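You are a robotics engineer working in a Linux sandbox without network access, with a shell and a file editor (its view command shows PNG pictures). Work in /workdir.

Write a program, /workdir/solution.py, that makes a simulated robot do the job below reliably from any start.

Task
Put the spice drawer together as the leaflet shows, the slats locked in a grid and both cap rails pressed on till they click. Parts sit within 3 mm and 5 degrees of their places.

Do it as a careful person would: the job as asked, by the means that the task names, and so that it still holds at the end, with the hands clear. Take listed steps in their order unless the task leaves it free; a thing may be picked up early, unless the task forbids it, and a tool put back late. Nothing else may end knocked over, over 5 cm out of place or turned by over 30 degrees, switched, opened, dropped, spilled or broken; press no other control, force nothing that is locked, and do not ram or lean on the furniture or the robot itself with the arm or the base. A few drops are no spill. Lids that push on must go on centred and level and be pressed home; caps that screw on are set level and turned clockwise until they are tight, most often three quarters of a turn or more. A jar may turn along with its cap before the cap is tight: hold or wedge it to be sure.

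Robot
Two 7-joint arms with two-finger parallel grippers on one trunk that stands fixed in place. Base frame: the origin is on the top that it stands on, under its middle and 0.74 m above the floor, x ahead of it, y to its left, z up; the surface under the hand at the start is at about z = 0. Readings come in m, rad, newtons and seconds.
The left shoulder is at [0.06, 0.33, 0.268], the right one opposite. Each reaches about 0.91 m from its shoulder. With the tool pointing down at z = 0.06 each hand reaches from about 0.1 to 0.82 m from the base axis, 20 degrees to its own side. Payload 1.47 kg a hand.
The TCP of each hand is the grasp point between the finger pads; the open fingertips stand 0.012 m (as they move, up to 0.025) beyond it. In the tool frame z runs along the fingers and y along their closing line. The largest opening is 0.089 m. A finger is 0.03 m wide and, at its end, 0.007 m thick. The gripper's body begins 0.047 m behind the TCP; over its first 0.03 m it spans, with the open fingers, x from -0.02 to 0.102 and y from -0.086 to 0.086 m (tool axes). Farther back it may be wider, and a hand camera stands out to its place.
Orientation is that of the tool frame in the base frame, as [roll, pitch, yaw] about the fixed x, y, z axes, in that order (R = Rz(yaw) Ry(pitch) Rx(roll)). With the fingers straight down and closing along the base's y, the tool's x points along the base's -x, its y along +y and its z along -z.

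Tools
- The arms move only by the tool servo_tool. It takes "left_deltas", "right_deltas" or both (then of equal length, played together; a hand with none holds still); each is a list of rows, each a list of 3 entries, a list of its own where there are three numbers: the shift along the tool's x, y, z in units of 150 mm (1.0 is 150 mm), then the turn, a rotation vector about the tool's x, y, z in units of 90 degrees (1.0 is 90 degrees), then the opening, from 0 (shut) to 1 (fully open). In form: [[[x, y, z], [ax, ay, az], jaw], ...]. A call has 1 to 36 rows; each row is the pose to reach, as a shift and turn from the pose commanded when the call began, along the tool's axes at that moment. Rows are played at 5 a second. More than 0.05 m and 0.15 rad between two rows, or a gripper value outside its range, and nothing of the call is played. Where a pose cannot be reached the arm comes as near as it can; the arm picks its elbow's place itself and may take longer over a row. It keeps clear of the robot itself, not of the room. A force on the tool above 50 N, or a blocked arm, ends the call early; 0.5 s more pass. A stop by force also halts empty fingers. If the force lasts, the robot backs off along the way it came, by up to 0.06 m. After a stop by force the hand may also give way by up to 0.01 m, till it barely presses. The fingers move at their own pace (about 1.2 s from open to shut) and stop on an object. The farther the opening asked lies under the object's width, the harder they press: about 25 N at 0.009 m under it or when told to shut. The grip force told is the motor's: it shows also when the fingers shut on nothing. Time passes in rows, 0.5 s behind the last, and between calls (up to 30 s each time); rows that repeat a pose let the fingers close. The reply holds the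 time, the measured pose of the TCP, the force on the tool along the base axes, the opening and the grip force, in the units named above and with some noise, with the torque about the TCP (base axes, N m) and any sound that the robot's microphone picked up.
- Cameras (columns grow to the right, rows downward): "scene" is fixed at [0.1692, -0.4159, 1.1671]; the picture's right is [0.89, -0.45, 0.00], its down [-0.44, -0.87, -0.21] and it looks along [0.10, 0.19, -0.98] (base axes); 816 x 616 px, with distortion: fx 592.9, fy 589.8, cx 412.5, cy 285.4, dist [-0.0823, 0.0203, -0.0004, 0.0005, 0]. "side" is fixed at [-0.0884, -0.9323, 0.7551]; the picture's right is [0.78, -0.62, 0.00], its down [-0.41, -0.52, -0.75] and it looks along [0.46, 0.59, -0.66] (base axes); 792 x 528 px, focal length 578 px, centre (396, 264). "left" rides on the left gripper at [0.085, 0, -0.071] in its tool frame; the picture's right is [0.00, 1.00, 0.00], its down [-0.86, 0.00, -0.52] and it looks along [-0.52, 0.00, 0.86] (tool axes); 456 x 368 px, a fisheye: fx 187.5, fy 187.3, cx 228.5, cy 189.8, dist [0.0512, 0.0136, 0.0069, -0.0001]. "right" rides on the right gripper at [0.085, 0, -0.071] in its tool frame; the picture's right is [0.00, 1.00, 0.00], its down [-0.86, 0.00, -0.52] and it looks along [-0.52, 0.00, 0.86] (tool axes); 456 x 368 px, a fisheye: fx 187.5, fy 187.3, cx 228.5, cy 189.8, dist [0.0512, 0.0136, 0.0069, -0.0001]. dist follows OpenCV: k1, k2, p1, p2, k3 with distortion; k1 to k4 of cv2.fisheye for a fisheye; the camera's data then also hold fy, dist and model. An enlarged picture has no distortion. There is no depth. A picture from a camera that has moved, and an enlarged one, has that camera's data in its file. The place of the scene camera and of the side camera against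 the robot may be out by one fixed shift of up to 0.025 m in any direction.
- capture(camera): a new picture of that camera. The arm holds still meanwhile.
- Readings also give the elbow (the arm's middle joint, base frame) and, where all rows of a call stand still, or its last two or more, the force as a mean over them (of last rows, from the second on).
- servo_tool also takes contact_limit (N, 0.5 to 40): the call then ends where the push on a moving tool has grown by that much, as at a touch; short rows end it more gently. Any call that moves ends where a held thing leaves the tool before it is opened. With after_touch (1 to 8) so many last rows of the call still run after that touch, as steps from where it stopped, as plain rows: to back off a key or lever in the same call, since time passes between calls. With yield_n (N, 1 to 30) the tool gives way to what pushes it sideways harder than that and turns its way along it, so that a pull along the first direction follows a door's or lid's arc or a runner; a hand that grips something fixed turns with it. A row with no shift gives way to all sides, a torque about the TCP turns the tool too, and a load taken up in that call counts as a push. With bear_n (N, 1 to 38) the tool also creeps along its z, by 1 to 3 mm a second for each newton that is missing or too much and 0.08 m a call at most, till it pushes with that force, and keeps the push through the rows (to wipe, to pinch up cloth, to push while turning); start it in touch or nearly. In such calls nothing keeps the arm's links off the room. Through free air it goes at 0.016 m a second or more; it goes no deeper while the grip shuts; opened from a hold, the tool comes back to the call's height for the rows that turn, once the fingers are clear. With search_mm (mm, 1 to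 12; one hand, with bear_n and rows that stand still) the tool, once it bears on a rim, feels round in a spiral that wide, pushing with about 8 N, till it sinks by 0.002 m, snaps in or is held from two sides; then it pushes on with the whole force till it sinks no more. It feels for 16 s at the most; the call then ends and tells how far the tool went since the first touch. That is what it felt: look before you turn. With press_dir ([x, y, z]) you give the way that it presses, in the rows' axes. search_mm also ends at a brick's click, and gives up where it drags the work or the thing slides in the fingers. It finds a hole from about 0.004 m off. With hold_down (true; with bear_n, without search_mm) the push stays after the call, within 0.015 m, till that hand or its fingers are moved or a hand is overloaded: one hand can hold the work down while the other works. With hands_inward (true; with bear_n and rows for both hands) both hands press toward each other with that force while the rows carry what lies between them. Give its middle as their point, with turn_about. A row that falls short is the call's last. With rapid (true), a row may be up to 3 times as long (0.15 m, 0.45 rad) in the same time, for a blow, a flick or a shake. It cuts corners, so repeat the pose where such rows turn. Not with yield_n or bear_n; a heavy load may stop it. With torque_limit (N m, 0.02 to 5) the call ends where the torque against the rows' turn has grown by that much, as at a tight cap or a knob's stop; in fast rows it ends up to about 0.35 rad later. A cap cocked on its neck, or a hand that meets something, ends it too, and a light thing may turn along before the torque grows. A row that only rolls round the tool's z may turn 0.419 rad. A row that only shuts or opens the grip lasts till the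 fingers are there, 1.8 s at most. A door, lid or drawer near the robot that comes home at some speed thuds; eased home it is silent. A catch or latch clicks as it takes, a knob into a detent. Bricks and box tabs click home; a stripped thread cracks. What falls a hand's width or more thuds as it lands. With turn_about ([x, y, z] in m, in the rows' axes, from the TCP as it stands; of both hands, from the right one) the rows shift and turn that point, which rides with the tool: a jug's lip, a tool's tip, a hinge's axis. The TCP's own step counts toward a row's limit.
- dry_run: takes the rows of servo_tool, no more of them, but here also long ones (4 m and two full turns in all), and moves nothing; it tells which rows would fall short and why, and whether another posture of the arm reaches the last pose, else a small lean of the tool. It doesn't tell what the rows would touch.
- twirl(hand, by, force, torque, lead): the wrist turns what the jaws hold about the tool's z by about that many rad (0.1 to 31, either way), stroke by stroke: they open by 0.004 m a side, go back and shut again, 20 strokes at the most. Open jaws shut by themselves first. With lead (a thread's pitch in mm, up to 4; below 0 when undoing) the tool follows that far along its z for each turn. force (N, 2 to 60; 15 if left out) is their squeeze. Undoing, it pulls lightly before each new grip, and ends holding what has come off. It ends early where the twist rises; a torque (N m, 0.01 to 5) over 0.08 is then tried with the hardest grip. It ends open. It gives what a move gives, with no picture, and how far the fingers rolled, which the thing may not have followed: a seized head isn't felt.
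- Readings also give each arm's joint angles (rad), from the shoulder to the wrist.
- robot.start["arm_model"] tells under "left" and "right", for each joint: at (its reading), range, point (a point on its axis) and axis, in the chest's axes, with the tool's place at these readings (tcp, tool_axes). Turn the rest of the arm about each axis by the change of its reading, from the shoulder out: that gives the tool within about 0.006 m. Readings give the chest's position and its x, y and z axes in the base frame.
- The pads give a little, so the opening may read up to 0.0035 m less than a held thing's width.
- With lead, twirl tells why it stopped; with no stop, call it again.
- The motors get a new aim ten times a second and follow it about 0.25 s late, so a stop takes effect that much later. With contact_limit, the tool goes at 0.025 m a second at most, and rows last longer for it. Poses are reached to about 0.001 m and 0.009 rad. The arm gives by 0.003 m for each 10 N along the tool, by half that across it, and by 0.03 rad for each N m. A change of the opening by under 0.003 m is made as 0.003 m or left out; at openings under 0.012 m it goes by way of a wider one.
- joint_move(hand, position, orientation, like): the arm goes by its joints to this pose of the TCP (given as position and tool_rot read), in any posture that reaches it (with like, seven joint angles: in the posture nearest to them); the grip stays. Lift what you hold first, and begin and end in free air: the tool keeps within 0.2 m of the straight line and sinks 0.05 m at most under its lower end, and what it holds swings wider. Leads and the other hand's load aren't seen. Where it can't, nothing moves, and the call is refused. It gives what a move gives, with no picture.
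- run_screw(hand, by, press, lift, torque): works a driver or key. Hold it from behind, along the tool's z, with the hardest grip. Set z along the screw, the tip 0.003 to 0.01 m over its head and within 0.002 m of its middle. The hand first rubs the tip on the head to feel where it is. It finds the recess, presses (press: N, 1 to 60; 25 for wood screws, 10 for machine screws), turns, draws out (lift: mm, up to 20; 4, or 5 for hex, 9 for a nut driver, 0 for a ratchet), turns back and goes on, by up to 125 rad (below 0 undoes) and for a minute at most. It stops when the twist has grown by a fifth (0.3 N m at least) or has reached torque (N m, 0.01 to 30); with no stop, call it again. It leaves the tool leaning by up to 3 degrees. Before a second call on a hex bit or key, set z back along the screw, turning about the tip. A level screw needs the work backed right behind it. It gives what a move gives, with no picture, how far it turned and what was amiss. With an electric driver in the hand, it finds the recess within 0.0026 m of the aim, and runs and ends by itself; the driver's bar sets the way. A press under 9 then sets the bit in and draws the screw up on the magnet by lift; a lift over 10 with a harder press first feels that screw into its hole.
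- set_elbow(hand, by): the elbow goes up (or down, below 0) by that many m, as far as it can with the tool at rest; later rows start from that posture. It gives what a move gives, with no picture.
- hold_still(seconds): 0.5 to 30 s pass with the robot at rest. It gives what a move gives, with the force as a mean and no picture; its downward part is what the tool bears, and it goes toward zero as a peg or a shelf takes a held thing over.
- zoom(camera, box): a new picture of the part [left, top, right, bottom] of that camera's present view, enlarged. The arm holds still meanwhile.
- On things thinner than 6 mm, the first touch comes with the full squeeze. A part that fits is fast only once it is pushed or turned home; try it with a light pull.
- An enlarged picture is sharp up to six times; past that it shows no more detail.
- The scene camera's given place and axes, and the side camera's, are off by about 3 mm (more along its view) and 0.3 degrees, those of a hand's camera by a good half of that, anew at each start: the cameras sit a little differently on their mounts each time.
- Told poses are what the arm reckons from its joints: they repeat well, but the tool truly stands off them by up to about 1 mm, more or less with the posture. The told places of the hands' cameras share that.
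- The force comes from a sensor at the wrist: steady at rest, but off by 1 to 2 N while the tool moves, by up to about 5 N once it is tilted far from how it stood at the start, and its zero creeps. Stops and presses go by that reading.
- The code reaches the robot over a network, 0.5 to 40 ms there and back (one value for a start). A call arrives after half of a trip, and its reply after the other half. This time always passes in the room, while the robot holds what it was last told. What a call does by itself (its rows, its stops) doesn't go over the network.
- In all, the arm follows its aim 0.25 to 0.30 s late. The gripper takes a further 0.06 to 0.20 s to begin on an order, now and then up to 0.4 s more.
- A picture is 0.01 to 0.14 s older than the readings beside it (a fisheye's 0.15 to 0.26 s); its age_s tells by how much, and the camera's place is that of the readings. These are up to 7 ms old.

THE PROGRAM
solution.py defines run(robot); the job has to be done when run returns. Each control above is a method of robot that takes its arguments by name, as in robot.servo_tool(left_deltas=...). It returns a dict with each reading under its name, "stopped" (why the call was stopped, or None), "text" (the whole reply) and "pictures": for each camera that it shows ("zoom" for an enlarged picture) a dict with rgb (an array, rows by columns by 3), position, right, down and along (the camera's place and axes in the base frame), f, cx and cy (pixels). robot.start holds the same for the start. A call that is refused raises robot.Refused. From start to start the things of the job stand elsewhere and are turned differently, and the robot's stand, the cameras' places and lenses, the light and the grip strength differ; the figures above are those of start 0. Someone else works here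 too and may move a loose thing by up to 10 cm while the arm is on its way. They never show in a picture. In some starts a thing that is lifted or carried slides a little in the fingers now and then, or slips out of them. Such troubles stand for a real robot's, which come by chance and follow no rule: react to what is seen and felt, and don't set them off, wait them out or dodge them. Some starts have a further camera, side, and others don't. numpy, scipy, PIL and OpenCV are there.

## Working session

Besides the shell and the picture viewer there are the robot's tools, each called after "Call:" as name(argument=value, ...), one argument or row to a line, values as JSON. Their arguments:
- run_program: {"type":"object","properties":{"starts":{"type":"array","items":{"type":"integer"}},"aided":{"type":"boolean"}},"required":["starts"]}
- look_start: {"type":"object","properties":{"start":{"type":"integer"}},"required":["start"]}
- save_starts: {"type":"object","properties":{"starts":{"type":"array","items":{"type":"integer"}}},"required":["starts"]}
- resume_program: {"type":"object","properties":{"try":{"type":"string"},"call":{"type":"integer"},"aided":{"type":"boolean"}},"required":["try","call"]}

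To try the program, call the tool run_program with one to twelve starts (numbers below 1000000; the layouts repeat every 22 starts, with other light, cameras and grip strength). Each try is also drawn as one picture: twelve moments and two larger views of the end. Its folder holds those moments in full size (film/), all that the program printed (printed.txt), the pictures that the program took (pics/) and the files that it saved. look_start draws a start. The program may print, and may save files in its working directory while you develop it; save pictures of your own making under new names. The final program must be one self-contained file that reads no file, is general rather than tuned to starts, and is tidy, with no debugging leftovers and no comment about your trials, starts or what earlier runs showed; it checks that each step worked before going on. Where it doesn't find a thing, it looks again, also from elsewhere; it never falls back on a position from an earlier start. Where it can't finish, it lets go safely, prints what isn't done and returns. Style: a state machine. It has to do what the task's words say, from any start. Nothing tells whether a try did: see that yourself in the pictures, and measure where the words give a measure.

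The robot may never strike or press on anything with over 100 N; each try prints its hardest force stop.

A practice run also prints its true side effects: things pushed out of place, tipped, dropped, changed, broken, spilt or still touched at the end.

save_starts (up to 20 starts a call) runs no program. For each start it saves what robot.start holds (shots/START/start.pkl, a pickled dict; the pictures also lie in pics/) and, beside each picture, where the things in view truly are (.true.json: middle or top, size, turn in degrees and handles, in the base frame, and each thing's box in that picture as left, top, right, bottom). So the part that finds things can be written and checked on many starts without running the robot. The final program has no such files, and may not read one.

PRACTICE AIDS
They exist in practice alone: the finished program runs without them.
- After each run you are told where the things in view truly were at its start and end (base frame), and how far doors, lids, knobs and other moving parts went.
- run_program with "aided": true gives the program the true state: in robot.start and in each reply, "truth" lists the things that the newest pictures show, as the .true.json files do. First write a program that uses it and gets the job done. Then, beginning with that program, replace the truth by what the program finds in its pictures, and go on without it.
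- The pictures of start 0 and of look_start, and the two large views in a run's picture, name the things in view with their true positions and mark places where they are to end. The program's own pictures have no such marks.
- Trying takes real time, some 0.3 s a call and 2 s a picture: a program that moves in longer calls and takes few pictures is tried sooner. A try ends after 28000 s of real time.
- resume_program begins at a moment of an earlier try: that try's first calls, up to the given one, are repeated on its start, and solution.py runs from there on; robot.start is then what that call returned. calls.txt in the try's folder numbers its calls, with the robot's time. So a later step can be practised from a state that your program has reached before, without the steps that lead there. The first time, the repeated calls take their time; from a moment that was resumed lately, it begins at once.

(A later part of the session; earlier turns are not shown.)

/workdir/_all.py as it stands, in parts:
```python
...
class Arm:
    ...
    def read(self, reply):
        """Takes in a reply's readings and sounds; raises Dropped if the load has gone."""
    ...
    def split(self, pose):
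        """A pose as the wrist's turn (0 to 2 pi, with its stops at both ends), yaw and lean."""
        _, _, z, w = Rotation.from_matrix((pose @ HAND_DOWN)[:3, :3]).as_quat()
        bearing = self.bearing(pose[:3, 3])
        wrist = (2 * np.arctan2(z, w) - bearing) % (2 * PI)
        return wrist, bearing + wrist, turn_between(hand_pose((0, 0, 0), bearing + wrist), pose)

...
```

```bash
cd /workdir && awk '/^CHOOSE \[the front/{p=1} p{print}' runs/046_start49/log.txt | grep -v -E "fit (cap|short|long|leaf|back|frame)" | grep -v -E "sup 0\.[0-3]" | cut -c1-260 | head -90
```

```text
CHOOSE [the front] call 148 t=359 cpu=62
LOCATE [the front] call 148 t=359 cpu=62
    fit front v36-36 (330.2 -475.6 4.1 | -0.05 -0.15 0.01) step [-0.6  0.5 -0.1 -0.3 -0.6  0.7] sup 0.83 end 0.59 n 403 ev 193
PICK [the front] call 151 t=367 cpu=65
    grasp right q 0 along 0 open 40 w 16.0 (0.0 -26.0 98.4 | 180.00 0.00 -0.00)
ALIGN [the front] call 157 t=376 cpu=65
    FORCED DROP 12 22 (348.6 -304.2 119.7 | -0.21 0.08 -38.73)
    ** Dropped ['(279.6 560.0 329.8 | 179.79 -0.23 0.11)', '(296.8 -252.7 218.5 | 179.91 -0.11 -57.93)']
SEARCH [the front] call 159 t=382 cpu=65
    fit front v37-43 (389.1 -185.6 69.9 | -95.13 20.99 151.84) step [-3.8 -2.1  0.6 16.6 -5.  -9.8] sup 0.74 end 0.69 n 3754 ev 1446
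    fit front v37-43 (345.2 -274.7 61.1 | -84.43 -20.96 -28.16) step [-0.   0.1  0.1  7.7  0.   0.6] sup 0.69 end 0.65 n 3858 ev 1305
    fit front v37-43 (389.8 -188.7 64.7 | -90.06 20.81 151.84) step [-0.1  1.  -0.4 -1.1  0.  -3.1] sup 0.66 end 0.51 n 3754 ev 1146
      misfit [386.9  95.8]
LOCATE [the front] call 179 t=413 cpu=79
    fit front v44-44 (389.3 -184.6 70.2 | -96.28 20.96 151.88) step [  0.2   0.7  -0.6 -20.4  -0.6  -0.7] sup 0.83 end 0.68 n 470 ev 227
PICK [the front] call 182 t=436 cpu=80
    grasp right q 1 along -0 open 50 w 25.6 (0.0 -60.0 50.0 | 90.00 0.00 -180.00)
HAND_OVER [the front] call 188 t=445 cpu=80
    ! left heard: thud / stopped in row 4 (right hand): the held thing left the tool; the commanded pose is now the measured one
    short left 6 (317.0 70.4 315.4 | 135.10 0.00 0.29) of (317.1 74.7 320.7 | 135.01 0.11 0.20) q [-0.244, -0.81, 0.461, 2.564, 1.134, 1.403, -0.152] stopped in row 4 (right hand): the held thing left the tool; the commanded pose is now the measured one
    ** Blocked ['(317.0 70.4 315.4 | 135.10 0.00 0.29)', '(362.6 -29.1 264.5 | 134.99 0.00 -179.91)']
    grasp right q 1 along -0 open 50 w 25.6 (0.0 -60.0 50.0 | 90.00 0.00 -180.00)
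RECOVER [the front] call 199 t=472 cpu=84
    ** Dropped ['(317.1 70.5 315.2 | 135.10 0.00 0.23)', '(364.6 -30.9 300.6 | 134.70 0.00 -179.97)']
SEARCH [the front] call 202 t=476 cpu=84
    fit front v46-52 (369.7 24.5 21.4 | -7.71 0.10 -179.77) step [-0.8  0.1 -3.   9.2 30.2 -0.5] sup 0.68 end 0.68 n 4227 ev 1384
    fit front v46-52 (369.6 76.4 28.5 | 7.96 -0.11 0.21) step [ 0.1  0.1  0.   4.4 -0.2 -0.4] sup 0.45 end 0.41 n 4249 ev 409
    fit front v46-52 (370.3 11.1 120.6 | -172.39 -0.02 0.21) step [ 0.7  0.1 -0.1 -1.8 -1.2  0.4] sup 0.48 end 0.46 n 3034 ev 394
    fit front v46-52 (369.8 15.4 20.9 | 0.04 0.19 -179.69) step [-0.  -4.5 -3.1  0.7  1.7  1.5] sup 0.50 end 0.43 n 4464 ev 663
      misfit [354.8  13.4]
LOCATE [the front] call 224 t=516 cpu=97
    fit front v53-53 (369.7 25.3 20.5 | -8.06 0.16 -179.76) step [ 0.  -0.3 -0.8 -6.2  1.   0.3] sup 0.85 end 0.55 n 405 ev 203
PICK [the front] call 229 t=547 cpu=98
    grasp left q 0 along 0 open 40 w 16.0 (0.0 -26.0 98.4 | 180.00 0.00 180.00)
RESTAGE [the front] call 235 t=557 cpu=98
LOCATE [the front] call 240 t=578 cpu=105
    fit front v54-54 (542.5 117.3 -0.5 | -0.03 0.09 135.52) step [ 0.7 -1.  -0.8 -4.1 -0.3  0.6] sup 0.79 end 0.62 n 403 ev 179
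PICK [the front] call 243 t=580 cpu=105
    grasp left q 0 along 0 open 40 w 16.0 (0.0 -26.0 98.4 | 180.00 0.00 180.00)
RESTAGE [the front] call 249 t=590 cpu=105
LOCATE [the front] call 254 t=598 cpu=106
    fit front v55-55 (542.9 132.4 -0.8 | -0.19 -0.02 135.56) step [-0.4 -1.1 -0.3 -2.7  0.   1.4] sup 0.81 end 0.54 n 404 ev 186
PICK [the front] call 257 t=600 cpu=106
    grasp left q 0 along 0 open 40 w 16.0 (0.0 -26.0 98.4 | 180.00 0.00 180.00)
RESTAGE [the front] call 263 t=610 cpu=106
LOCATE [the front] call 268 t=618 cpu=106
    fit front v56-56 (543.0 132.5 -1.0 | -0.24 -0.01 135.52) step [ 0.1 -1.8 -0.2 -2.6  0.3  0.7] sup 0.82 end 0.61 n 403 ev 191
PICK [the front] call 271 t=621 cpu=106
    grasp left q 0 along 0 open 40 w 16.0 (0.0 -26.0 98.4 | 180.00 0.00 180.00)
RESTAGE [the front] call 277 t=631 cpu=106
LOCATE [the front] call 282 t=639 cpu=106
    fit front v57-57 (543.5 132.9 -0.9 | -0.35 0.02 135.53) step [-0.1 -1.8 -0.3 -2.5  0.5  0.9] sup 0.82 end 0.56 n 404 ev 192
PICK [the front] call 285 t=642 cpu=107
    grasp left q 0 along 0 open 40 w 16.0 (0.0 -26.0 98.4 | 180.00 0.00 180.00)
RESTAGE [the front] call 291 t=651 cpu=107
LOCATE [the front] call 296 t=660 cpu=107
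    fit front v58-58 (543.0 133.3 -1.0 | -0.33 0.03 135.48) step [-0.3 -1.8 -0.3 -2.2  0.1  1.9] sup 0.83 end 0.56 n 403 ev 192
PICK [the front] call 299 t=662 cpu=107
    grasp left q 0 along 0 open 40 w 16.0 (0.0 -26.0 98.4 | 180.00 0.00 180.00)
RESTAGE [the front] call 305 t=672 cpu=107
LOCATE [the front] call 310 t=680 cpu=107
    fit front v59-59 (542.7 132.7 -1.0 | -0.33 0.04 135.46) step [ 0.3 -1.7 -0.1 -2.2  0.1  1.7] sup 0.83 end 0.58 n 404 ev 193
PICK [the front] call 313 t=683 cpu=107
    grasp left q 0 along 0 open 40 w 16.0 (0.0 -26.0 98.4 | 180.00 0.00 180.00)
RESTAGE [the front] call 319 t=692 cpu=107
LOCATE [the front] call 324 t=701 cpu=108
    fit front v60-60 (542.9 133.1 -0.7 | -0.35 0.04 135.43) step [-0.3 -1.8 -0.3 -2.5  0.   1.1] sup 0.82 end 0.57 n 402 ev 190
PICK [the front] call 327 t=703 cpu=108
    grasp left q 0 along 0 open 40 w 16.0 (0.0 -26.0 98.4 | 180.00 0.00 180.00)
RESTAGE [the front] call 333 t=713 cpu=108
LOCATE [the front] call 338 t=721 cpu=108
    fit front v61-61 (543.4 132.6 -0.4 | -0.35 0.15 135.42) step [-0.  -2.  -0.3 -2.5 -0.1 -0.2] sup 0.82 end 0.59 n 402 ev 188
PICK [the front] call 341 t=724 cpu=108
    grasp left q 0 along 0 open 40 w 16.0 (0.0 -26.0 98.4 | 180.00 0.00 180.00)
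RESTAGE [the front] call 347 t=733 cpu=108
LOCATE [the front] call 352 t=742 cpu=108
    fit front v62-62 (543.6 133.0 -0.4 | -0.45 0.18 135.42) step [-0.1 -1.6 -0.3 -2.3 -0.4 -0.1] sup 0.83 end 0.54 n 403 ev 194
PICK [the front] call 355 t=744 cpu=109
    grasp left q 0 along 0 open 40 w 16.0 (0.0 -26.0 98.4 | 180.00 0.00 180.00)
RESTAGE [the front] call 361 t=754 cpu=109
FINISH [the front] call 366 t=762 cpu=109
```

```bash
cd /workdir && awk '/^CHOOSE \[the front/{p=1} p{print}' runs/046_start46/log.txt | grep -v -E "fit (cap|short|long|leaf|back|frame)" | grep -v -E "sup 0\.[0-3]" | grep -v "feel False" | cut -c1-250 | head -100
```

```text
CHOOSE [the front] call 170 t=386 cpu=75
LOCATE [the front] call 170 t=386 cpu=75
    fit front v44-44 (329.5 -475.3 4.5 | -0.00 0.02 0.13) step [-0.1  0.8  0.2 -0.3 -0.2 -0.1] sup 0.83 end 0.62 n 403 ev 194
PICK [the front] call 173 t=394 cpu=78
    grasp right q 0 along 0 open 40 w 16.1 (0.0 -26.0 98.4 | 180.00 0.00 -0.00)
ALIGN [the front] call 179 t=403 cpu=78
    FORCED DROP 7 22 (340.6 -444.8 119.4 | -0.03 0.02 -6.30)
    ** Dropped ['(280.2 560.4 329.6 | 179.91 0.00 -0.11)', '(343.3 -380.5 218.5 | -179.79 0.11 -25.73)']
SEARCH [the front] call 181 t=407 cpu=78
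    fit front v45-51 (315.2 -443.2 50.4 | 90.42 -0.08 2.76) step [ -0.3  -2.7  -0.1  79.8  -1.4 -27.4] sup 0.74 end 0.81 n 3803 ev 1481
    fit front v45-51 (315.3 -442.8 -1.4 | -89.63 -0.10 -177.34) step [-0.1 -0.9 -0.3 13.8  1.6 -3.3] sup 0.40 end 0.46 n 3666 ev 185
    fit front v45-51 (320.0 -542.7 -0.8 | -90.35 0.09 2.66) step [  0.1  -0.9   0.3 -13.4   1.6   3.1] sup 0.41 end 0.48 n 3771 ev 229
    fit front v45-51 (319.8 -542.4 50.4 | 89.83 0.06 -177.36) step [ 0.   0.5  0.6  4.4 -2.   0.4] sup 0.42 end 0.57 n 3815 ev 267
    fit front v45-51 (315.2 -443.0 50.0 | 90.02 -0.02 2.72) step [-0.  -0.  -0.1  0.3 -0.6 -1.1] sup 0.74 end 0.80 n 3951 ev 1551
      misfit [447.5  22.1]
LOCATE [the front] call 201 t=440 cpu=91
DISLODGE [the front] call 201 t=440 cpu=95
      feel True (472.4 -485.7 41.9 | 179.51 0.11 92.53) [ 1.8   0.4   0.   -0.04 -0.12 -0.01]
SEARCH [the front] call 209 t=475 cpu=97
    fit front v52-58 (301.9 -444.4 51.3 | 91.81 -0.05 2.41) step [-5.6 -0.3 -0.  31.2 -5.4  0.7] sup 0.73 end 0.78 n 3971 ev 1519
    fit front v52-58 (305.9 -542.8 50.7 | 90.37 0.05 -177.64) step [ 0.1  0.6  0.7 37.9 -0.9  0.1] sup 0.43 end 0.55 n 4016 ev 308
    fit front v52-58 (301.8 -443.7 49.7 | 90.04 -0.04 2.42) step [-0.  -0.1 -0.1  0.7  0.1 -0.2] sup 0.72 end 0.78 n 4058 ev 1497
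      misfit [449.   22.2]
LOCATE [the front] call 229 t=506 cpu=110
    fit front v59-59 (302.4 -442.4 50.1 | 90.05 0.06 2.34) step [ 0.5  0.  -1.2  0.1 -1.3 -1.8] sup 0.69 end 0.72 n 278 ev 94
PICK [the front] call 232 t=528 cpu=112
    grasp right q 3 along -130 open 89 w 70.4 (-130.0 5.8 36.7 | 98.59 0.00 0.00)
HAND_OVER [the front] call 238 t=538 cpu=112
    ! right stopped in row 21 (right hand): the held thing left the tool; the commanded pose is now the measured one
    ** Dropped ['(280.1 560.4 329.9 | -179.98 0.00 -0.11)', '(309.2 -434.5 255.0 | 171.60 0.00 59.42)']
    grasp right q 3 along -130 open 89 w 17.7 (-130.0 5.8 36.7 | 98.59 0.00 0.00)
SEARCH [the front] call 240 t=546 cpu=115
    fit front v60-66 (180.6 -467.3 35.3 | 73.24 -1.35 1.90) step [-0.3 -3.1 -1.7 22.8  4.7 -5.9] sup 0.60 end 0.62 n 3409 ev 860
      misfit [501.2  18.9]
LOCATE [the front] call 260 t=579 cpu=127
    fit front v67-67 (180.5 -467.0 34.6 | 72.68 -1.33 2.08) step [-0.1 -2.2 -1.  -9.7  3.   0.6] sup 0.67 end 0.71 n 507 ev 160
PICK [the front] call 263 t=598 cpu=128
    grasp right q 3 along 80 open 82 w 69.9 (80.0 9.4 35.0 | 90.00 0.00 0.00)
HAND_OVER [the front] call 269 t=608 cpu=128
    ! right stopped in row 10 (right hand): the held thing left the tool; the commanded pose is now the measured one
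    ** Dropped ['(280.2 560.4 329.9 | -179.98 0.00 -0.11)', '(262.1 -494.2 260.6 | 162.72 -1.49 2.12)']
    grasp right q 3 along 80 open 82 w 11.5 (80.0 9.4 35.0 | 90.00 0.00 0.00)
SEARCH [the front] call 271 t=613 cpu=130
    fit front v68-74 (207.0 -494.8 40.6 | 80.60 -2.21 19.25) step [   0.5   -1.2    0.2 -122.7   -1.9   22.6] sup 0.71 end 0.75 n 4065 ev 1482
    fit front v68-74 (238.6 -587.8 58.1 | 99.06 2.28 -160.75) step [ 0.1  1.5  0.5 -5.8 -0.2 -1.2] sup 0.42 end 0.52 n 3982 ev 278
    fit front v68-74 (207.5 -497.6 50.5 | 89.97 -2.33 19.19) step [-0.1  1.6  0.5 -0.6 -1.   2.1] sup 0.51 end 0.52 n 3891 ev 610
      misfit [558.  25.]
LOCATE [the front] call 291 t=645 cpu=142
    fit front v75-75 (207.7 -491.7 40.0 | 77.52 -2.38 19.29) step [  1.6  -0.6  -2.2 -53.9   0.1   3.1] sup 0.50 end 0.42 n 455 ev 66
LOCATE [the front] call 295 t=667 cpu=143
    fit front v76-76 (206.4 -492.9 38.0 | 76.99 -2.37 19.33) step [-1.7 -1.5  0.4 -9.2  0.8  0.1] sup 0.63 end 0.69 n 455 ev 128
PICK [the front] call 298 t=670 cpu=143
    grasp right q 3 along 40 open 89 w 69.9 (40.0 4.4 35.0 | 90.00 0.00 0.00)
HAND_OVER [the front] call 304 t=680 cpu=143
    grasp right q 3 along 40 open 89 w 69.7 (40.0 4.4 35.0 | 90.00 0.00 0.00)
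HAND_OVER [the front] call 316 t=707 cpu=145
    grasp right q 3 along 40 open 89 w 69.7 (40.0 4.4 35.0 | 90.00 0.00 0.00)
RESTAGE [the front] call 330 t=736 cpu=148
    short right 56 (480.6 97.6 250.5 | 169.48 -0.06 -34.61) of (530.0 135.0 79.8 | 180.00 0.00 -90.00) q [1.204, 0.761, -0.747, 1.014, 0.419, 1.693, 1.19] 
    ** Blocked ['(280.2 559.8 329.9 | 179.79 -0.23 0.11)', '(480.6 97.6 250.5 | 169.48 -0.06 -34.61)']
RECOVER [the front] call 334 t=762 cpu=156
HAND_OVER [the front] call 336 t=765 cpu=156
    grasp right q 3 along 40 open 89 w 69.7 (40.0 4.4 35.0 | 90.00 0.00 0.00)
HAND_OVER [the front] call 348 t=792 cpu=159
    grasp right q 3 along 40 open 89 w 69.7 (40.0 4.4 35.0 | 90.00 0.00 0.00)
RESTAGE [the front] call 362 t=821 cpu=161
    short right 56 (481.6 96.8 251.1 | 169.37 0.11 -34.49) of (530.0 135.0 79.8 | 180.00 0.00 -90.00) q [0.737, 0.663, 0.119, 1.016, -0.096, 1.649, 1.438] 
    ** Blocked ['(279.8 559.7 330.1 | 179.97 0.00 0.00)', '(481.6 96.8 251.1 | 169.37 0.11 -34.49)']
RECOVER [the front] call 366 t=846 cpu=168
HAND_OVER [the front] call 368 t=848 cpu=168
    grasp right q 3 along 40 open 89 w 69.7 (40.0 4.4 35.0 | 90.00 0.00 0.00)
HAND_OVER [the front] call 380 t=875 cpu=170
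    grasp right q 3 along 40 open 89 w 69.7 (40.0 4.4 35.0 | 90.00 0.00 0.00)
RESTAGE [the front] call 394 t=904 cpu=173
    short right 56 (530.9 125.6 71.0 | 179.28 -0.52 -90.99) of (530.0 135.0 79.8 | 180.00 0.00 -90.00) q [0.81, 0.819, -0.063, 1.297, 0.054, 1.042, 2.328] 
    ** Blocked ['(279.8 560.3 329.5 | -179.91 -0.23 0.11)', '(530.9 125.6 71.0 | 179.28 -0.52 -90.99)']
RECOVER [the front] call 399 t=933 cpu=180
RESTAGE [the front] call 401 t=935 cpu=180
LOCATE [the front] call 406 t=943 cpu=180
SEARCH [the front] call 412 t=964 cpu=180
    fit front v84-90 (697.1 212.3 29.9 | 67.95 0.17 -89.06) step [  0.3   0.4  -0.7  40.5  -0.7 -11.8] sup 0.74 end 0.72 n 4968 ev 1922
    fit front v84-90 (677.6 212.0 -18.1 | -67.83 -0.19 90.94) step [-0.1 -0.3 -0.   2.1 -0.  -0.3] sup 0.45 end 0.47 n 3660 ev 383
    fit front v84-90 (604.4 210.6 67.5 | 111.76 -0.12 90.94) step [-0.   0.3  0.1 -5.  -0.4 -0.8] sup 0.46 end 0.53 n 4033 ev 450
      misfit [612.4  12.5]
LOCATE [the front] call 432 t=994 cpu=193
    fit front v91-91 (699.6 212.3 30.6 | 68.79 -0.09 -89.11) step [ 0.  -1.5 -3.4 14.6 -2.5  3.9] sup 0.82 end 0.53 n 504 ev 238
PICK [the front] call 435 t=1014 cpu=194
    grasp left q 0 along 0 open 28 w 16.1 (0.0 -26.0 110.4 | 180.00 0.00 -0.00)
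RESTAGE [the front] call 441 t=1025 cpu=194
LOCATE [the front] call 446 t=1037 cpu=194
    fit front v92-92 (617.7 209.7 -0.3 | 0.02 -0.08 -89.10) step [ 0.2 -1.  -0.7 -1.3  0.3  2. ] sup 0.84 end 0.55 n 404 ev 197
PICK [the front] call 449 t=1040 cpu=194
    grasp left q 0 along 0 open 40 w 16.1 (0.0 -26.0 98.4 | 180.00 0.00 -0.00)
RESTAGE [the front] call 455 t=1050 cpu=194
LOCATE [the front] call 460 t=1058 cpu=194
    fit front v93-93 (617.0 209.8 -0.6 | -0.06 -0.13 -88.64) step [-0.2 -1.  -0.3 -0.6  0.2  0.9] sup 0.85 end 0.56 n 405 ev 201
PICK [the front] call 463 t=1060 cpu=195
    grasp left q 0 along 0 open 40 w 16.1 (0.0 -26.0 98.4 | 180.00 0.00 -0.00)
RESTAGE [the front] call 469 t=1069 cpu=195
LOCATE [the front] call 474 t=1078 cpu=195
```

```bash
cd /workdir && awk '/^CHOOSE \[the left cap/{p=1} p{print}' runs/046_start47/log.txt | grep -v -E "fit (short|long|leaf|back|frame|front)" | cut -c1-150 | awk '/feel/{l=$0; next} {if(l){print l; l=""}; print}' | head -90
```

```text
CHOOSE [the left cap rail] call 680 t=1330 cpu=170
LOCATE [the left cap rail] call 680 t=1330 cpu=170
    fit cap rail v137-137 (231.9 269.4 -0.6 | -0.00 0.09 -178.42) step [-0.2 -0.3 -0.6 -0.   1.2  0.8] sup 0.95 end 0.87 n 131 ev 79
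PICK [the left cap rail] call 685 t=1343 cpu=171
    grasp left q 0 along -40 open 30 w 18.1 (-40.0 0.0 26.8 | 180.00 0.00 180.00)
ALIGN [the left cap rail] call 691 t=1353 cpu=171
    FORCED DROP 7 21 (248.8 252.6 118.8 | -0.09 0.21 -178.51)
    ** Dropped ['(330.5 190.0 144.5 | -179.91 -0.17 1.09)', '(280.6 -560.4 329.7 | -179.91 0.29 0.11)']
SEARCH [the left cap rail] call 693 t=1357 cpu=171
    fit cap rail v138-144 (312.9 -38.9 75.9 | 10.23 -0.03 -0.20) step [ -1.9   1.4  -3.3 178.5  -0.7  -2.6] sup 0.50 end 0.65 n 650 ev 99
    fit cap rail v138-144 (430.1 -39.9 74.2 | 12.52 0.32 -0.09) step [ 0.2 -1.1 -1.5 39.9  6.3  0.8] sup 0.34 end 0.07 n 475 ev -5
    fit cap rail v138-144 (312.9 -32.9 82.4 | 97.84 0.01 -0.11) step [ -0.   -1.3  -0.1 -41.7   1.6  -0.8] sup 0.39 end 0.52 n 1070 ev 47
    fit cap rail v138-144 (312.8 -41.7 88.6 | -169.19 0.03 -0.18) step [-0.1  0.4  0.9 10.1 -0.9 -0.3] sup 0.55 end 0.86 n 773 ev 154
    fit cap rail v138-144 (312.9 -47.6 79.6 | -82.91 0.06 0.01) step [  0.    2.2  -0.9 -54.8  -3.5   2. ] sup 0.52 end 0.59 n 599 ev 105
    fit cap rail v138-144 (233.4 274.0 1.7 | 1.71 0.07 -178.08) step [-1.9 -5.1  1.7 29.9  1.   6.7] sup 0.16 end 0.15 n 1353 ev -254
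    fit cap rail v138-144 (245.1 252.5 119.0 | 0.36 1.09 -178.87) step [ 3.8 -0.1  0.3  7.9 15.4 -6.4] sup 0.26 end 0.12 n 1356 ev -123
    fit cap rail v138-144 (257.4 304.5 22.2 | -163.50 0.68 2.08) step [-2.   0.1 -8.6 49.9 24.9 -2.3] sup 0.47 end 0.52 n 2732 ev 322
    fit cap rail v138-144 (256.9 304.1 23.4 | -161.87 0.16 1.91) step [ 1.1 -0.1 -1.2 28.4  9.6  0.2] sup 0.47 end 0.58 n 2677 ev 309
    fit cap rail v138-144 (256.7 300.6 7.3 | -69.30 0.32 2.13) step [-0.7  5.7 -1.  73.3 -2.8 -5.7] sup 0.63 end 0.54 n 1638 ev 456
    fit cap rail v138-144 (256.8 309.9 1.9 | 13.56 0.60 2.13) step [ -0.1  -0.3  -7.  -51.4  -1.1   1.1] sup 0.76 end 0.62 n 1343 ev 550
    fit cap rail v138-144 (259.4 314.7 15.9 | 104.19 0.56 1.94) step [  2.4  -1.6  -0.9 -40.3  -1.9   2.7] sup 0.54 end 0.36 n 1802 ev 348
    fit cap rail v138-144 (257.0 307.3 -0.6 | 0.01 0.38 1.95) step [ 0.   0.6 -2.2  0.1 -3.9 -3.2] sup 0.77 end 0.75 n 1349 ev 560
      misfit [357.6 -77.4]
LOCATE [the left cap rail] call 713 t=1389 cpu=181
    fit cap rail v145-145 (256.6 308.1 0.5 | 0.01 0.36 1.89) step [-0.4  0.9 -0.3 -0.  -0.2 -0.9] sup 0.94 end 0.76 n 128 ev 76
PICK [the left cap rail] call 716 t=1408 cpu=182
    grasp left q 0 along 20 open 42 w 18.1 (20.0 0.0 26.8 | 180.00 0.00 -0.00)
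ALIGN [the left cap rail] call 722 t=1417 cpu=182
    ! left left hand out of reach, approached as far as the arm can: row 1
    fit cap rail v146-146 (313.6 -66.8 115.3 | 0.12 -0.07 -0.30) step [-0.4  1.3 -2.1  0.6 -2.6 -3.3] sup 0.61 end 0.96 n 69 ev 18
    fit cap rail v146-146 (313.5 -66.3 131.5 | -179.87 -0.45 -0.49) step [ 0.  -0.5 -2.2  0.1  6.6  3.2] sup 0.29 end 0.47 n 225 ev -13
INSERT [the left cap rail] call 726 t=1424 cpu=182
      feel False (314.8 -41.4 98.0 | 0.12 0.73 -0.02) [ 0.5   1.5   2.7   0.07  0.45 -0.15]
ALIGN [the left cap rail] call 730 t=1429 cpu=182
    ! left left hand out of reach, approached as far as the arm can: row 1
    fit cap rail v148-148 (312.9 -67.3 120.3 | 0.26 -0.63 -0.29) step [-1.   0.7  3.   0.3 -8.8 -1.8] sup 0.68 end 0.99 n 64 ev 21
    fit cap rail v148-148 (312.8 -66.9 136.2 | -179.72 -1.04 -0.50) step [ 0.1 -0.5 -1.8  0.3  7.1  3.5] sup 0.34 end 0.47 n 218 ev -1
INSERT [the left cap rail] call 734 t=1432 cpu=182
      feel False (315.9 -40.9 98.1 | 0.54 0.63 -0.18) [ 0.7   3.4   2.6   0.11  0.46 -0.23]
ALIGN [the left cap rail] call 738 t=1438 cpu=182
    ! left left hand out of reach, approached as far as the arm can: row 1
    fit cap rail v150-150 (313.6 -68.1 118.9 | 0.14 -0.19 -0.47) step [-0.1  0.   1.4  0.  -4.2 -3.1] sup 0.77 end 0.99 n 62 ev 26
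    fit cap rail v150-150 (313.7 -67.8 134.0 | -179.84 -0.31 -0.62) step [ 0.2 -0.3 -1.1  0.4  2.2  2.5] sup 0.34 end 0.45 n 216 ev -1
INSERT [the left cap rail] call 742 t=1441 cpu=182
      feel False (314.1 -39.7 98.1 | 0.25 0.90 -0.19) [ 0.8   0.5   2.4   0.04  0.43 -0.08]
ALIGN [the left cap rail] call 746 t=1447 cpu=182
    ! left left hand out of reach, approached as far as the arm can: row 1
    fit cap rail v152-152 (313.1 -68.2 116.8 | 0.14 0.04 -0.08) step [ 0.1  0.3 -0.3  0.1 -1.1 -0.2] sup 0.79 end 0.99 n 62 ev 27
    fit cap rail v152-152 (313.3 -68.0 131.9 | -179.84 0.02 -0.17) step [ 0.3 -0.2 -1.   0.3  0.3  1.5] sup 0.34 end 0.43 n 218 ev -2
INSERT [the left cap rail] call 750 t=1450 cpu=183
      feel False (314.5 -42.8 105.5 | 0.14 0.61 -0.20) [ 1.    0.2   2.1   0.04  0.36 -0.04]
ALIGN [the left cap rail] call 753 t=1454 cpu=183
    ! left left hand out of reach, approached as far as the arm can: row 1
    fit cap rail v154-154 (312.1 -68.1 119.7 | 0.14 -0.21 -0.26) step [-1.3 -0.4  2.1 -0.2 -4.3 -3.2] sup 0.82 end 0.90 n 61 ev 29
    fit cap rail v154-154 (311.9 -67.8 134.8 | -179.84 -0.26 -0.39) step [-0.1 -0.3 -1.1  0.4  0.9  2.3] sup 0.35 end 0.06 n 211 ev -1
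INSERT [the left cap rail] call 757 t=1457 cpu=183
      feel False (315.2 -40.8 103.9 | 0.41 0.37 -0.44) [-0.8   2.6   1.3   0.11  0.32 -0.36]
ALIGN [the left cap rail] call 760 t=1461 cpu=183
    ! left left hand out of reach, approached as far as the arm can: row 1
    fit cap rail v156-156 (314.3 -68.2 115.9 | 0.14 -0.33 -0.26) step [ 1.2  0.1 -1.   0.  -2.1 -1.9] sup 0.84 end 0.99 n 62 ev 30
    fit cap rail v156-156 (314.1 -67.7 132.7 | -179.84 -0.89 -0.26) step [ 0.  -0.5 -2.7  0.4  9.8  0. ] sup 0.34 end 0.47 n 213 ev -2
INSERT [the left cap rail] call 764 t=1464 cpu=183
      feel False (314.2 -40.4 90.8 | 0.64 0.71 -0.27) [ 0.7   3.9   2.1   0.12  0.39 -0.52]
ALIGN [the left cap rail] call 769 t=1471 cpu=183
    ! left left hand out of reach, approached as far as the arm can: row 1
    fit cap rail v158-158 (313.1 -68.4 117.6 | 0.25 0.01 0.10) step [-0.1 -0.1 -0.  -0.   3.8  1.3] sup 0.83 end 0.99 n 62 ev 30
    fit cap rail v158-158 (313.2 -68.0 134.5 | -179.73 -0.38 0.16) step [ 0.1 -0.4 -2.9  0.4  6.8 -1. ] sup 0.34 end 0.46 n 211 ev -1
INSERT [the left cap rail] call 773 t=1474 cpu=183
      feel False (315.4 -39.7 91.8 | 0.01 0.35 -0.30) [ 0.8  -1.7   3.2   0.02  0.29 -0.06]
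ALIGN [the left cap rail] call 778 t=1481 cpu=183
    ! left left hand out of reach, approached as far as the arm can: row 1
    fit cap rail v160-160 (313.9 -68.1 115.8 | 0.25 0.17 -0.04) step [ 0.3 -0.1 -1.4 -0.   3.8  2.5] sup 0.79 end 0.98 n 62 ev 27
    fit cap rail v160-160 (314.1 -67.7 133.0 | -179.74 0.03 -0.05) step [ 0.1 -0.5 -3.1  0.3  2.4  0.2] sup 0.33 end 0.45 n 213 ev -5
INSERT [the left cap rail] call 782 t=1484 cpu=183
      feel False (315.9 -43.0 98.2 | 0.24 0.51 -0.16) [ 0.3   0.3   2.5   0.05  0.45 -0.05]
ALIGN [the left cap rail] call 786 t=1490 cpu=183
    ! left left hand out of reach, approached as far as the arm can: row 1
    fit cap rail v162-162 (313.3 -68.7 115.6 | 0.24 -0.07 0.07) step [-0.3 -0.6 -1.8 -0.2  3.9  1.9] sup 0.81 end 0.89 n 67 ev 31
    fit cap rail v162-162 (313.6 -68.1 134.4 | -179.76 -0.68 0.11) step [ 0.4 -0.7 -4.8  0.  10.7 -0.9] sup 0.31 end 0.36 n 213 ev -7
INSERT [the left cap rail] call 790 t=1493 cpu=183
      feel True (313.9 -41.2 82.5 | 0.12 0.45 -0.28) [-0.5   0.6   1.5   0.01  0.22 -0.08]
PRESS [the left cap rail] call 801 t=1507 cpu=183
      feel True (314.2 -40.6 118.7 | -179.79 -0.11 0.17) [-0.3   0.    0.4   0.02  0.02  0.  ]
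    ! left heard: snap
VERIFY [the left cap rail] call 811 t=1520 cpu=184
    fit cap rail v164-165 (314.6 -41.4 78.5 | 0.54 -0.01 0.03) step [ 0.  -0.3 -0.5  9.3 -0.1  0.3] sup 0.87 end 0.78 n 388 ev 204
    fit cap rail v164-165 (314.6 -41.5 78.5 | 0.07 0.00 0.03) step [ 0.  -0.3 -0.5  1.2  0.   0.2] sup 0.86 end 0.75 n 388 ev 198
CHOOSE [] call 816 t=1528 cpu=184
INSPECT [] call 816 t=1528 cpu=184
      misfit [ 1.  -0.2]
```

```bash
cd /workdir && python - <<'EOF'
import glob,re,collections
nat=collections.Counter(); runs=0; stuck=collections.defaultdict(list); steps=collections.Counter()
for f in sorted(glob.glob('runs/0*/log.txt')):
    L=open(f).read().splitlines()
    if not L or not L[0].startswith('SURVEY') or ' call 0 ' not in L[0]: continue
    forced=any('FORCED' in l for l in L)
    cur=None; last=''; prev=None; pend=False
    if not forced: runs+=1
    for l in L:
        m=re.match(r'([A-Z_]+) \[(.*?)\]',l)
        if m:
            if prev=='INSERT' and m[1]=='ALIGN' and int(f[5:8])>=24: stuck[cur.split()[-2] if 'slat' in cur else cur].append((f[5:-8],last))
            if m[1]=='CHOOSE' and int(f[5:8])>=24: steps[m[2]]+=1
            prev,cur=m[1],m[2]
        if 'FORCED' in l: pend=True
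        if 'feel' in l: last=l.split('(')[1].split('|')[0]
        if '** Dropped' in l:
            if not pend and not forced: nat[(cur,prev)]+=1
            pend=False
print(runs,nat); print(steps)
for k,v in stuck.items(): print(k,len(v),v)
EOF
grep -E "fit frame" runs/046_start47/log.txt | tail -11 | cut -c1-120
```

```text
34 Counter({('the front', 'ALIGN'): 2, ('the right short slat', 'ALIGN'): 2, ('the middle short slat', 'ALIGN'): 2, ('the left cap rail', 'PICK'): 2, ('the front', 'PICK'): 1, ('the back panel', 'INSERT'): 1, ('the right cap rail', 'ALIGN'): 1, ('the back panel', 'ALIGN'): 1, ('the right short slat', 'INSERT'): 1, ('the right short slat', 'PICK'): 1, ('the left short slat', 'ALIGN'): 1, ('the back panel', 'PICK'): 1})
Counter({'the back panel': 42, 'the front': 40, 'the right short slat': 36, 'the middle short slat': 34, 'the left short slat': 34, 'the far long slat': 33, 'the near long slat': 32, 'the right cap rail': 29, 'the left cap rail': 27, '': 26})
the right cap rail 1 [('026_start29', '')]
the front 6 [('028_start1', ''), ('028_start1', ''), ('028_start16', ''), ('036_start22', '211.1 -179.8 27.9 '), ('042_start37', '210.7 -180.0 24.5 '), ('042_start43', '212.9 -180.1 25.1 ')]
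the left cap rail 14 [('037_start3', '316.0 -42.9 99.2 '), ('037_start3', '317.2 -42.5 87.1 '), ('037_start3', '316.8 -41.6 89.3 '), ('037_start3', '316.0 -44.7 89.0 '), ('037_start3', '316.6 -43.2 89.0 '), ('042_start38', '313.0 -42.3 107.6 '), ('046_start47', '314.8 -41.4 98.0 '), ('046_start47', '315.9 -40.9 98.1 '), ('046_start47', '314.1 -39.7 98.1 '), ('046_start47', '314.5 -42.8 105.5 '), ('046_start47', '315.2 -40.8 103.9 '), ('046_start47', '314.2 -40.4 90.8 '), ('046_start47', '315.4 -39.7 91.8 '), ('046_start47', '315.9 -43.0 98.2 ')]
long 1 [('042_start37', '348.2 -181.8 92.1 ')]
the back panel 5 [('042_start43', '419.7 -180.7 26.2 '), ('042_start43', '419.7 -180.7 26.0 '), ('042_start43', '420.3 -174.4 64.1 '), ('042_start43', '420.3 -176.0 65.1 '), ('046_start45', '418.6 -187.5 60.2 ')]
    fit frame v133-134 (314.4 -179.4 0.0 | 0.00 0.00 -0.07) step [-0.5 -0.2  0.   0.   0.  -0.3] sup 0.65 end 0.53 n 381
    fit frame v138-144 (314.7 -179.5 -0.0 | -0.00 -0.00 -0.05) step [ 0.3 -0.1 -0.  -0.  -0.   0.4] sup 0.57 end 0.48 n 
    fit frame v146-147 (314.6 -179.2 -0.0 | -0.00 0.00 -0.04) step [-0.1  0.3 -0.  -0.   0.   0.2] sup 0.61 end 0.63 n 3
    fit frame v148-149 (314.4 -179.1 -0.0 | -0.00 0.00 0.01) step [-0.2  0.1 -0.  -0.   0.   0.8] sup 0.70 end 0.65 n 26
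    fit frame v150-151 (314.5 -179.2 -0.0 | -0.00 0.00 0.01) step [ 0.1 -0.1 -0.  -0.   0.   0. ] sup 0.73 end 0.69 n 26
    fit frame v152-153 (314.5 -179.0 -0.0 | -0.00 0.00 -0.03) step [-0.   0.2 -0.  -0.   0.  -0.8] sup 0.71 end 0.66 n 2
    fit frame v154-155 (314.4 -179.1 -0.0 | -0.00 0.00 -0.01) step [-0.1 -0.1 -0.  -0.   0.   0.4] sup 0.70 end 0.65 n 2
    fit frame v156-157 (314.5 -179.0 -0.0 | -0.00 0.00 -0.04) step [ 0.1  0.  -0.  -0.   0.  -0.5] sup 0.69 end 0.63 n 2
    fit frame v158-159 (314.5 -179.1 -0.0 | -0.00 -0.00 0.01) step [-0.  -0.  -0.  -0.  -0.   0.8] sup 0.72 end 0.68 n 2
    fit frame v160-161 (314.5 -179.1 -0.0 | -0.00 0.00 -0.03) step [ 0.  -0.  -0.  -0.   0.  -0.6] sup 0.69 end 0.64 n 2
    fit frame v162-163 (314.7 -179.2 -0.0 | -0.00 0.00 0.02) step [ 0.2 -0.1 -0.  -0.   0.   0.8] sup 0.71 end 0.68 n 28
```

```bash
cd /workdir && awk '/^CHOOSE \[the left cap/{p=1} p{print}' runs/046_start50/log.txt | grep -v -E "fit (short|long|leaf|back|frame|front)" | grep -v -E "sup 0\.[0-4]" | grep -v "feel False" | cut -c1-220 | head -70; awk '/^CHOOSE \[the front/{p=1} p{print}' runs/046_start46/log.txt | grep -A3 "^HAND_OVER" | grep "fit front" | cut -c1-160
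```

```text
CHOOSE [the left cap rail] call 734 t=1491 cpu=180
LOCATE [the left cap rail] call 734 t=1491 cpu=180
    fit cap rail v139-139 (345.2 -347.2 12.5 | 89.98 0.34 0.75) step [-0.9 -0.1  2.2 -0.3  5.2  0.4] sup 0.62 end 0.36 n 181 ev 49
PICK [the left cap rail] call 740 t=1514 cpu=184
    grasp right q 3 along 100 open 26 w 12.7 (100.0 25.5 7.0 | 90.00 0.00 0.00)
HAND_OVER [the left cap rail] call 746 t=1524 cpu=184
    fit cap rail v140-140 (384.7 -7.6 250.3 | 44.63 -0.46 -179.31) step [-0.   3.2 -6.8 -1.1  7.4 10.8] sup 0.65 end 0.52 n 119 ev 36
    grasp right q 3 along 100 open 26 w 12.7 (100.0 25.5 7.0 | 90.00 0.00 0.00)
HAND_OVER [the left cap rail] call 759 t=1554 cpu=185
    fit cap rail v141-141 (384.7 -6.0 251.3 | 44.59 0.01 -179.23) step [ 0.   1.1 -1.7 -0.8  6.8 -4.8] sup 0.66 end 0.46 n 119 ev 37
    grasp right q 3 along 100 open 26 w 12.7 (100.0 25.5 7.0 | 90.00 0.00 0.00)
RESTAGE [the left cap rail] call 773 t=1581 cpu=186
    ** Dropped ['(279.7 559.5 329.8 | -179.97 -0.11 0.11)', '(416.9 83.7 277.4 | 170.68 0.40 -33.52)']
SEARCH [the left cap rail] call 776 t=1601 cpu=191
    ! right heard: thud
    fit cap rail v142-148 (315.5 -48.8 78.3 | -80.86 0.03 -0.05) step [-0.1  0.9  2.9  3.8  0.6  0.5] sup 0.52 end 0.55 n 1171 ev 195
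    fit cap rail v142-148 (351.6 150.7 27.2 | -79.91 -0.15 124.49) step [ 1.   4.3 -2.6  5.8 -0.5  3.7] sup 0.63 end 0.33 n 1490 ev 415
    fit cap rail v142-148 (343.8 145.5 25.3 | 8.31 -0.31 124.57) step [  1.2  -0.5  -0.8 -25.1   1.2   2.4] sup 0.60 end 0.35 n 1343 ev 334
    fit cap rail v142-148 (339.9 143.0 29.4 | 100.52 -0.10 124.48) step [ 1.3 -4.6  2.3 13.5  0.1 -4.6] sup 0.50 end 0.38 n 1964 ev 293
    fit cap rail v142-148 (351.6 150.7 27.1 | -80.00 -0.05 124.50) step [ 1.1  4.1 -2.4 15.7  0.   2.5] sup 0.63 end 0.33 n 1491 ev 418
    fit cap rail v142-148 (343.8 145.5 25.2 | 8.14 -0.19 124.57) step [  1.2  -0.4  -0.5 -16.6   0.2   1.7] sup 0.60 end 0.35 n 1343 ev 334
    fit cap rail v142-148 (339.9 143.0 29.3 | 100.40 0.03 124.47) step [ 1.3 -4.4  2.2 22.8 -0.8 -3.8] sup 0.50 end 0.37 n 1957 ev 296
    fit cap rail v142-148 (351.6 150.7 27.1 | -80.09 0.06 124.51) step [ 1.   4.  -2.4 20.2 -0.7  1.4] sup 0.63 end 0.32 n 1491 ev 418
    fit cap rail v142-148 (343.9 145.6 25.2 | 7.96 -0.07 124.57) step [  1.2  -0.4  -0.5 -13.8  -0.6   2. ] sup 0.60 end 0.35 n 1343 ev 332
    fit cap rail v142-148 (341.4 140.8 29.2 | 100.24 0.23 124.47) step [-1.3 -4.4  2.2 25.9 -0.4 -4.2] sup 0.50 end 0.32 n 1962 ev 297
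    fit cap rail v142-148 (339.9 143.0 29.3 | -100.37 0.01 -55.53) step [ -1.2   4.4   2.2 -23.1   0.8  -4. ] sup 0.50 end 0.37 n 1957 ev 296
    fit cap rail v142-148 (343.8 145.6 25.2 | -8.13 0.23 -55.42) step [-1.1  0.4 -0.5 16.  -0.5  1.7] sup 0.60 end 0.35 n 1343 ev 334
    fit cap rail v142-148 (351.6 150.7 27.2 | 80.01 0.08 -55.50) step [ -0.9  -4.1  -2.4 -16.4  -0.    2.9] sup 0.63 end 0.33 n 1491 ev 418
    fit cap rail v142-148 (339.9 143.0 29.2 | -100.31 -0.13 -55.54) step [ -1.3   4.4   2.1 -31.6   0.8  -3.3] sup 0.50 end 0.36 n 1956 ev 296
    fit cap rail v142-148 (343.9 145.5 25.2 | -7.93 0.10 -55.43) step [-1.1  0.3 -0.4  9.8  0.3  1.7] sup 0.60 end 0.35 n 1343 ev 332
    fit cap rail v142-148 (351.6 150.7 27.1 | 80.06 -0.03 -55.49) step [ -1.   -4.   -2.3 -25.3   0.3   1.7] sup 0.63 end 0.32 n 1487 ev 418
    fit cap rail v142-148 (355.2 144.9 40.9 | 103.00 0.46 -55.42) step [   2.7    5.6   -1.9 -101.5    7.    20.7] sup 0.56 end 0.22 n 2042 ev 434
    fit cap rail v142-148 (350.6 151.6 40.6 | 102.21 0.08 -55.43) step [ -3.6  -0.3   0.  -13.8   1.3   6.6] sup 0.55 end 0.30 n 1921 ev 377
    fit cap rail v142-148 (343.4 137.0 37.4 | -77.79 0.29 -55.50) step [ -0.1   0.3  -0.6 -13.7   0.8  -3.3] sup 0.50 end 0.25 n 1573 ev 236
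    fit cap rail v142-148 (348.6 141.5 29.6 | 9.67 0.41 -55.47) step [ -0.8  -2.3  -2.5 -58.2  -1.1  -0.7] sup 0.56 end 0.26 n 1343 ev 285
    fit cap rail v142-148 (326.6 429.2 0.1 | -46.50 1.07 1.16) step [ -0.1   3.8  -0.3 200.1  -1.7  -0. ] sup 0.60 end 0.14 n 1674 ev 416
    fit cap rail v142-148 (253.5 430.0 -0.7 | -44.40 1.06 1.13) step [-0.5  2.9  0.2 36.6  0.2 -0.5] sup 0.57 end 0.12 n 1440 ev 316
    fit cap rail v142-148 (301.7 428.3 1.0 | -46.35 1.76 1.81) step [ -0.9   3.   -0.3 203.8  -7.4   0.2] sup 0.60 end 0.05 n 1645 ev 411
    fit cap rail v142-148 (236.9 428.7 0.6 | -44.44 1.68 1.77) step [-1.   3.2  0.1 33.3 -0.5 -1.5] sup 0.58 end 0.11 n 1401 ev 320
    fit cap rail v142-148 (344.3 146.4 26.9 | -0.00 0.06 -55.43) step [-0.4 -1.   1.8 -0.1 -2.9 -0.2] sup 0.61 end 0.46 n 1349 ev 349
      misfit [298.6 -52. ]
LOCATE [the left cap rail] call 799 t=1646 cpu=206
    fit cap rail v149-149 (346.3 142.7 26.5 | -0.00 0.04 -55.51) step [ 4.2 -0.5 -0.4  0.  -0.5 -1.3] sup 0.84 end 0.60 n 128 ev 63
LOCATE [the left cap rail] call 802 t=1665 cpu=206
    fit cap rail v150-150 (346.6 142.2 26.4 | -0.00 0.01 -55.48) step [ 0.6 -0.  -0.1 -0.  -0.5  0.4] sup 0.86 end 0.58 n 128 ev 65
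PICK [the left cap rail] call 805 t=1667 cpu=206
    grasp left q 0 along -10 open 42 w 18.0 (-10.0 0.0 19.3 | 180.00 0.00 180.00)
ALIGN [the left cap rail] call 811 t=1677 cpu=206
    FORCED DROP 7 25 (348.7 129.9 140.3 | 0.09 0.12 -62.60)
    ! left heard: thud
    ** Dropped ['(349.0 103.0 159.6 | -179.91 -0.11 95.28)', '(280.0 -559.8 329.8 | 179.91 0.00 -0.11)']
SEARCH [the left cap rail] call 813 t=1681 cpu=206
    fit cap rail v151-157 (314.5 -45.7 88.8 | -0.03 -0.24 0.06) step [-0.9 -3.3  9.8 -0.6 -4.3  1.5] sup 0.56 end 0.39 n 1227 ev 259
    fit cap rail v151-157 (314.5 -45.5 89.1 | -0.04 -0.24 0.06) step [ 1.4  0.1  0.3 -0.1  0.1  0. ] sup 0.56 end 0.40 n 1226 ev 262
    fit cap rail v151-157 (314.7 -36.3 96.4 | 86.14 -0.30 0.10) step [  0.3   0.8  -2.3 -66.6   0.7   1. ] sup 0.50 end 0.42 n 2024 ev 298
    fit cap rail v151-157 (314.5 -49.9 98.8 | -94.72 -0.23 0.07) step [  0.   -2.1   2.6 -81.7  -0.    0.1] sup 0.55 end 0.37 n 1224 ev 247
    fit cap rail v151-157 (359.9 133.1 31.4 | -79.99 -0.08 115.76) step [ -2.9   2.1  -1.6 -54.1  -1.    3.9] sup 0.73 end 0.74 n 1573 ev 598
    fit cap rail v151-157 (347.5 127.1 33.4 | 98.88 -0.09 115.68) step [ -2.9  -2.4   1.7 -73.8  -0.4  -3.3] sup 0.70 end 0.78 n 1983 ev 685
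    fit cap rail v151-157 (348.7 127.5 32.0 | 90.00 0.08 115.73) step [-0.1 -0.3 -0.   0.   1.  -2.9] sup 0.68 end 0.73 n 1686 ev 549
      misfit [310.4 -66.9]
LOCATE [the left cap rail] call 833 t=1711 cpu=217
    fit cap rail v158-158 (348.7 127.3 31.6 | 90.00 0.08 115.91) step [-0.2 -0.4 -0.  -0.   3.1 -0. ] sup 0.91 end 0.91 n 146 ev 82
PICK [the left cap rail] call 836 t=1728 cpu=217
    grasp left q 3 along 70 open 38 w 13.7 (70.0 14.5 7.0 | -90.00 0.00 180.00)
HAND_OVER [the left cap rail] call 842 t=1738 cpu=217
    fit cap rail v159-159 (312.3 3.1 256.9 | 44.88 0.21 -0.11) step [ 2.7  0.4  2.   0.1  1.7 -2.2] sup 0.82 end 0.51 n 108 ev 51
    grasp right q 0 along -10 open 42 w 18.0 (-10.0 0.0 19.3 | 180.00 0.00 180.00)
ALIGN [the left cap rail] call 862 t=1783 cpu=219
    ! right right hand out of reach, approached as far as the arm can: row 1
    fit cap rail v160-160 (315.5 -70.4 114.1 | -0.20 -0.29 -179.77) step [-0.2  0.4 -5.8  0.1 -3.9  1.1] sup 0.87 end 0.86 n 75 ev 39
    fit front v77-77 (336.4 -59.6 228.0 | 44.18 -0.67 179.48) step [ -0.4   2.6  -3.9 -16.2 -14.4  -4.2] sup 0.31 end 0.37 n 326 ev -14
    fit front v78-78 (339.0 -58.7 229.6 | 45.87 -0.37 -179.97) step [-1.8  1.6 -0.   6.5  8.3  4. ] sup 0.29 end 0.33 n 323 ev -20
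    fit front v79-79 (339.4 -56.4 231.7 | 45.37 -0.54 179.73) step [-2.2  2.1  0.1  6.6 -6.   1.1] sup 0.29 end 0.23 n 333 ev -21
    fit front v80-80 (339.2 -58.8 230.2 | 46.01 -0.61 179.76) step [-1.9  2.2 -0.  11.   7.   5.8] sup 0.29 end 0.29 n 331 ev -20
    fit front v81-81 (339.4 -54.9 232.3 | 45.15 -0.39 -179.60) step [-2.4  1.6  1.5  2.9  1.2  7.5] sup 0.28 end 0.26 n 335 ev -24
    fit front v82-82 (338.9 -58.4 229.7 | 45.63 -0.08 -179.97) step [-1.8  2.  -0.3  4.2 11.2  3.9] sup 0.25 end 0.27 n 320 ev -31
```

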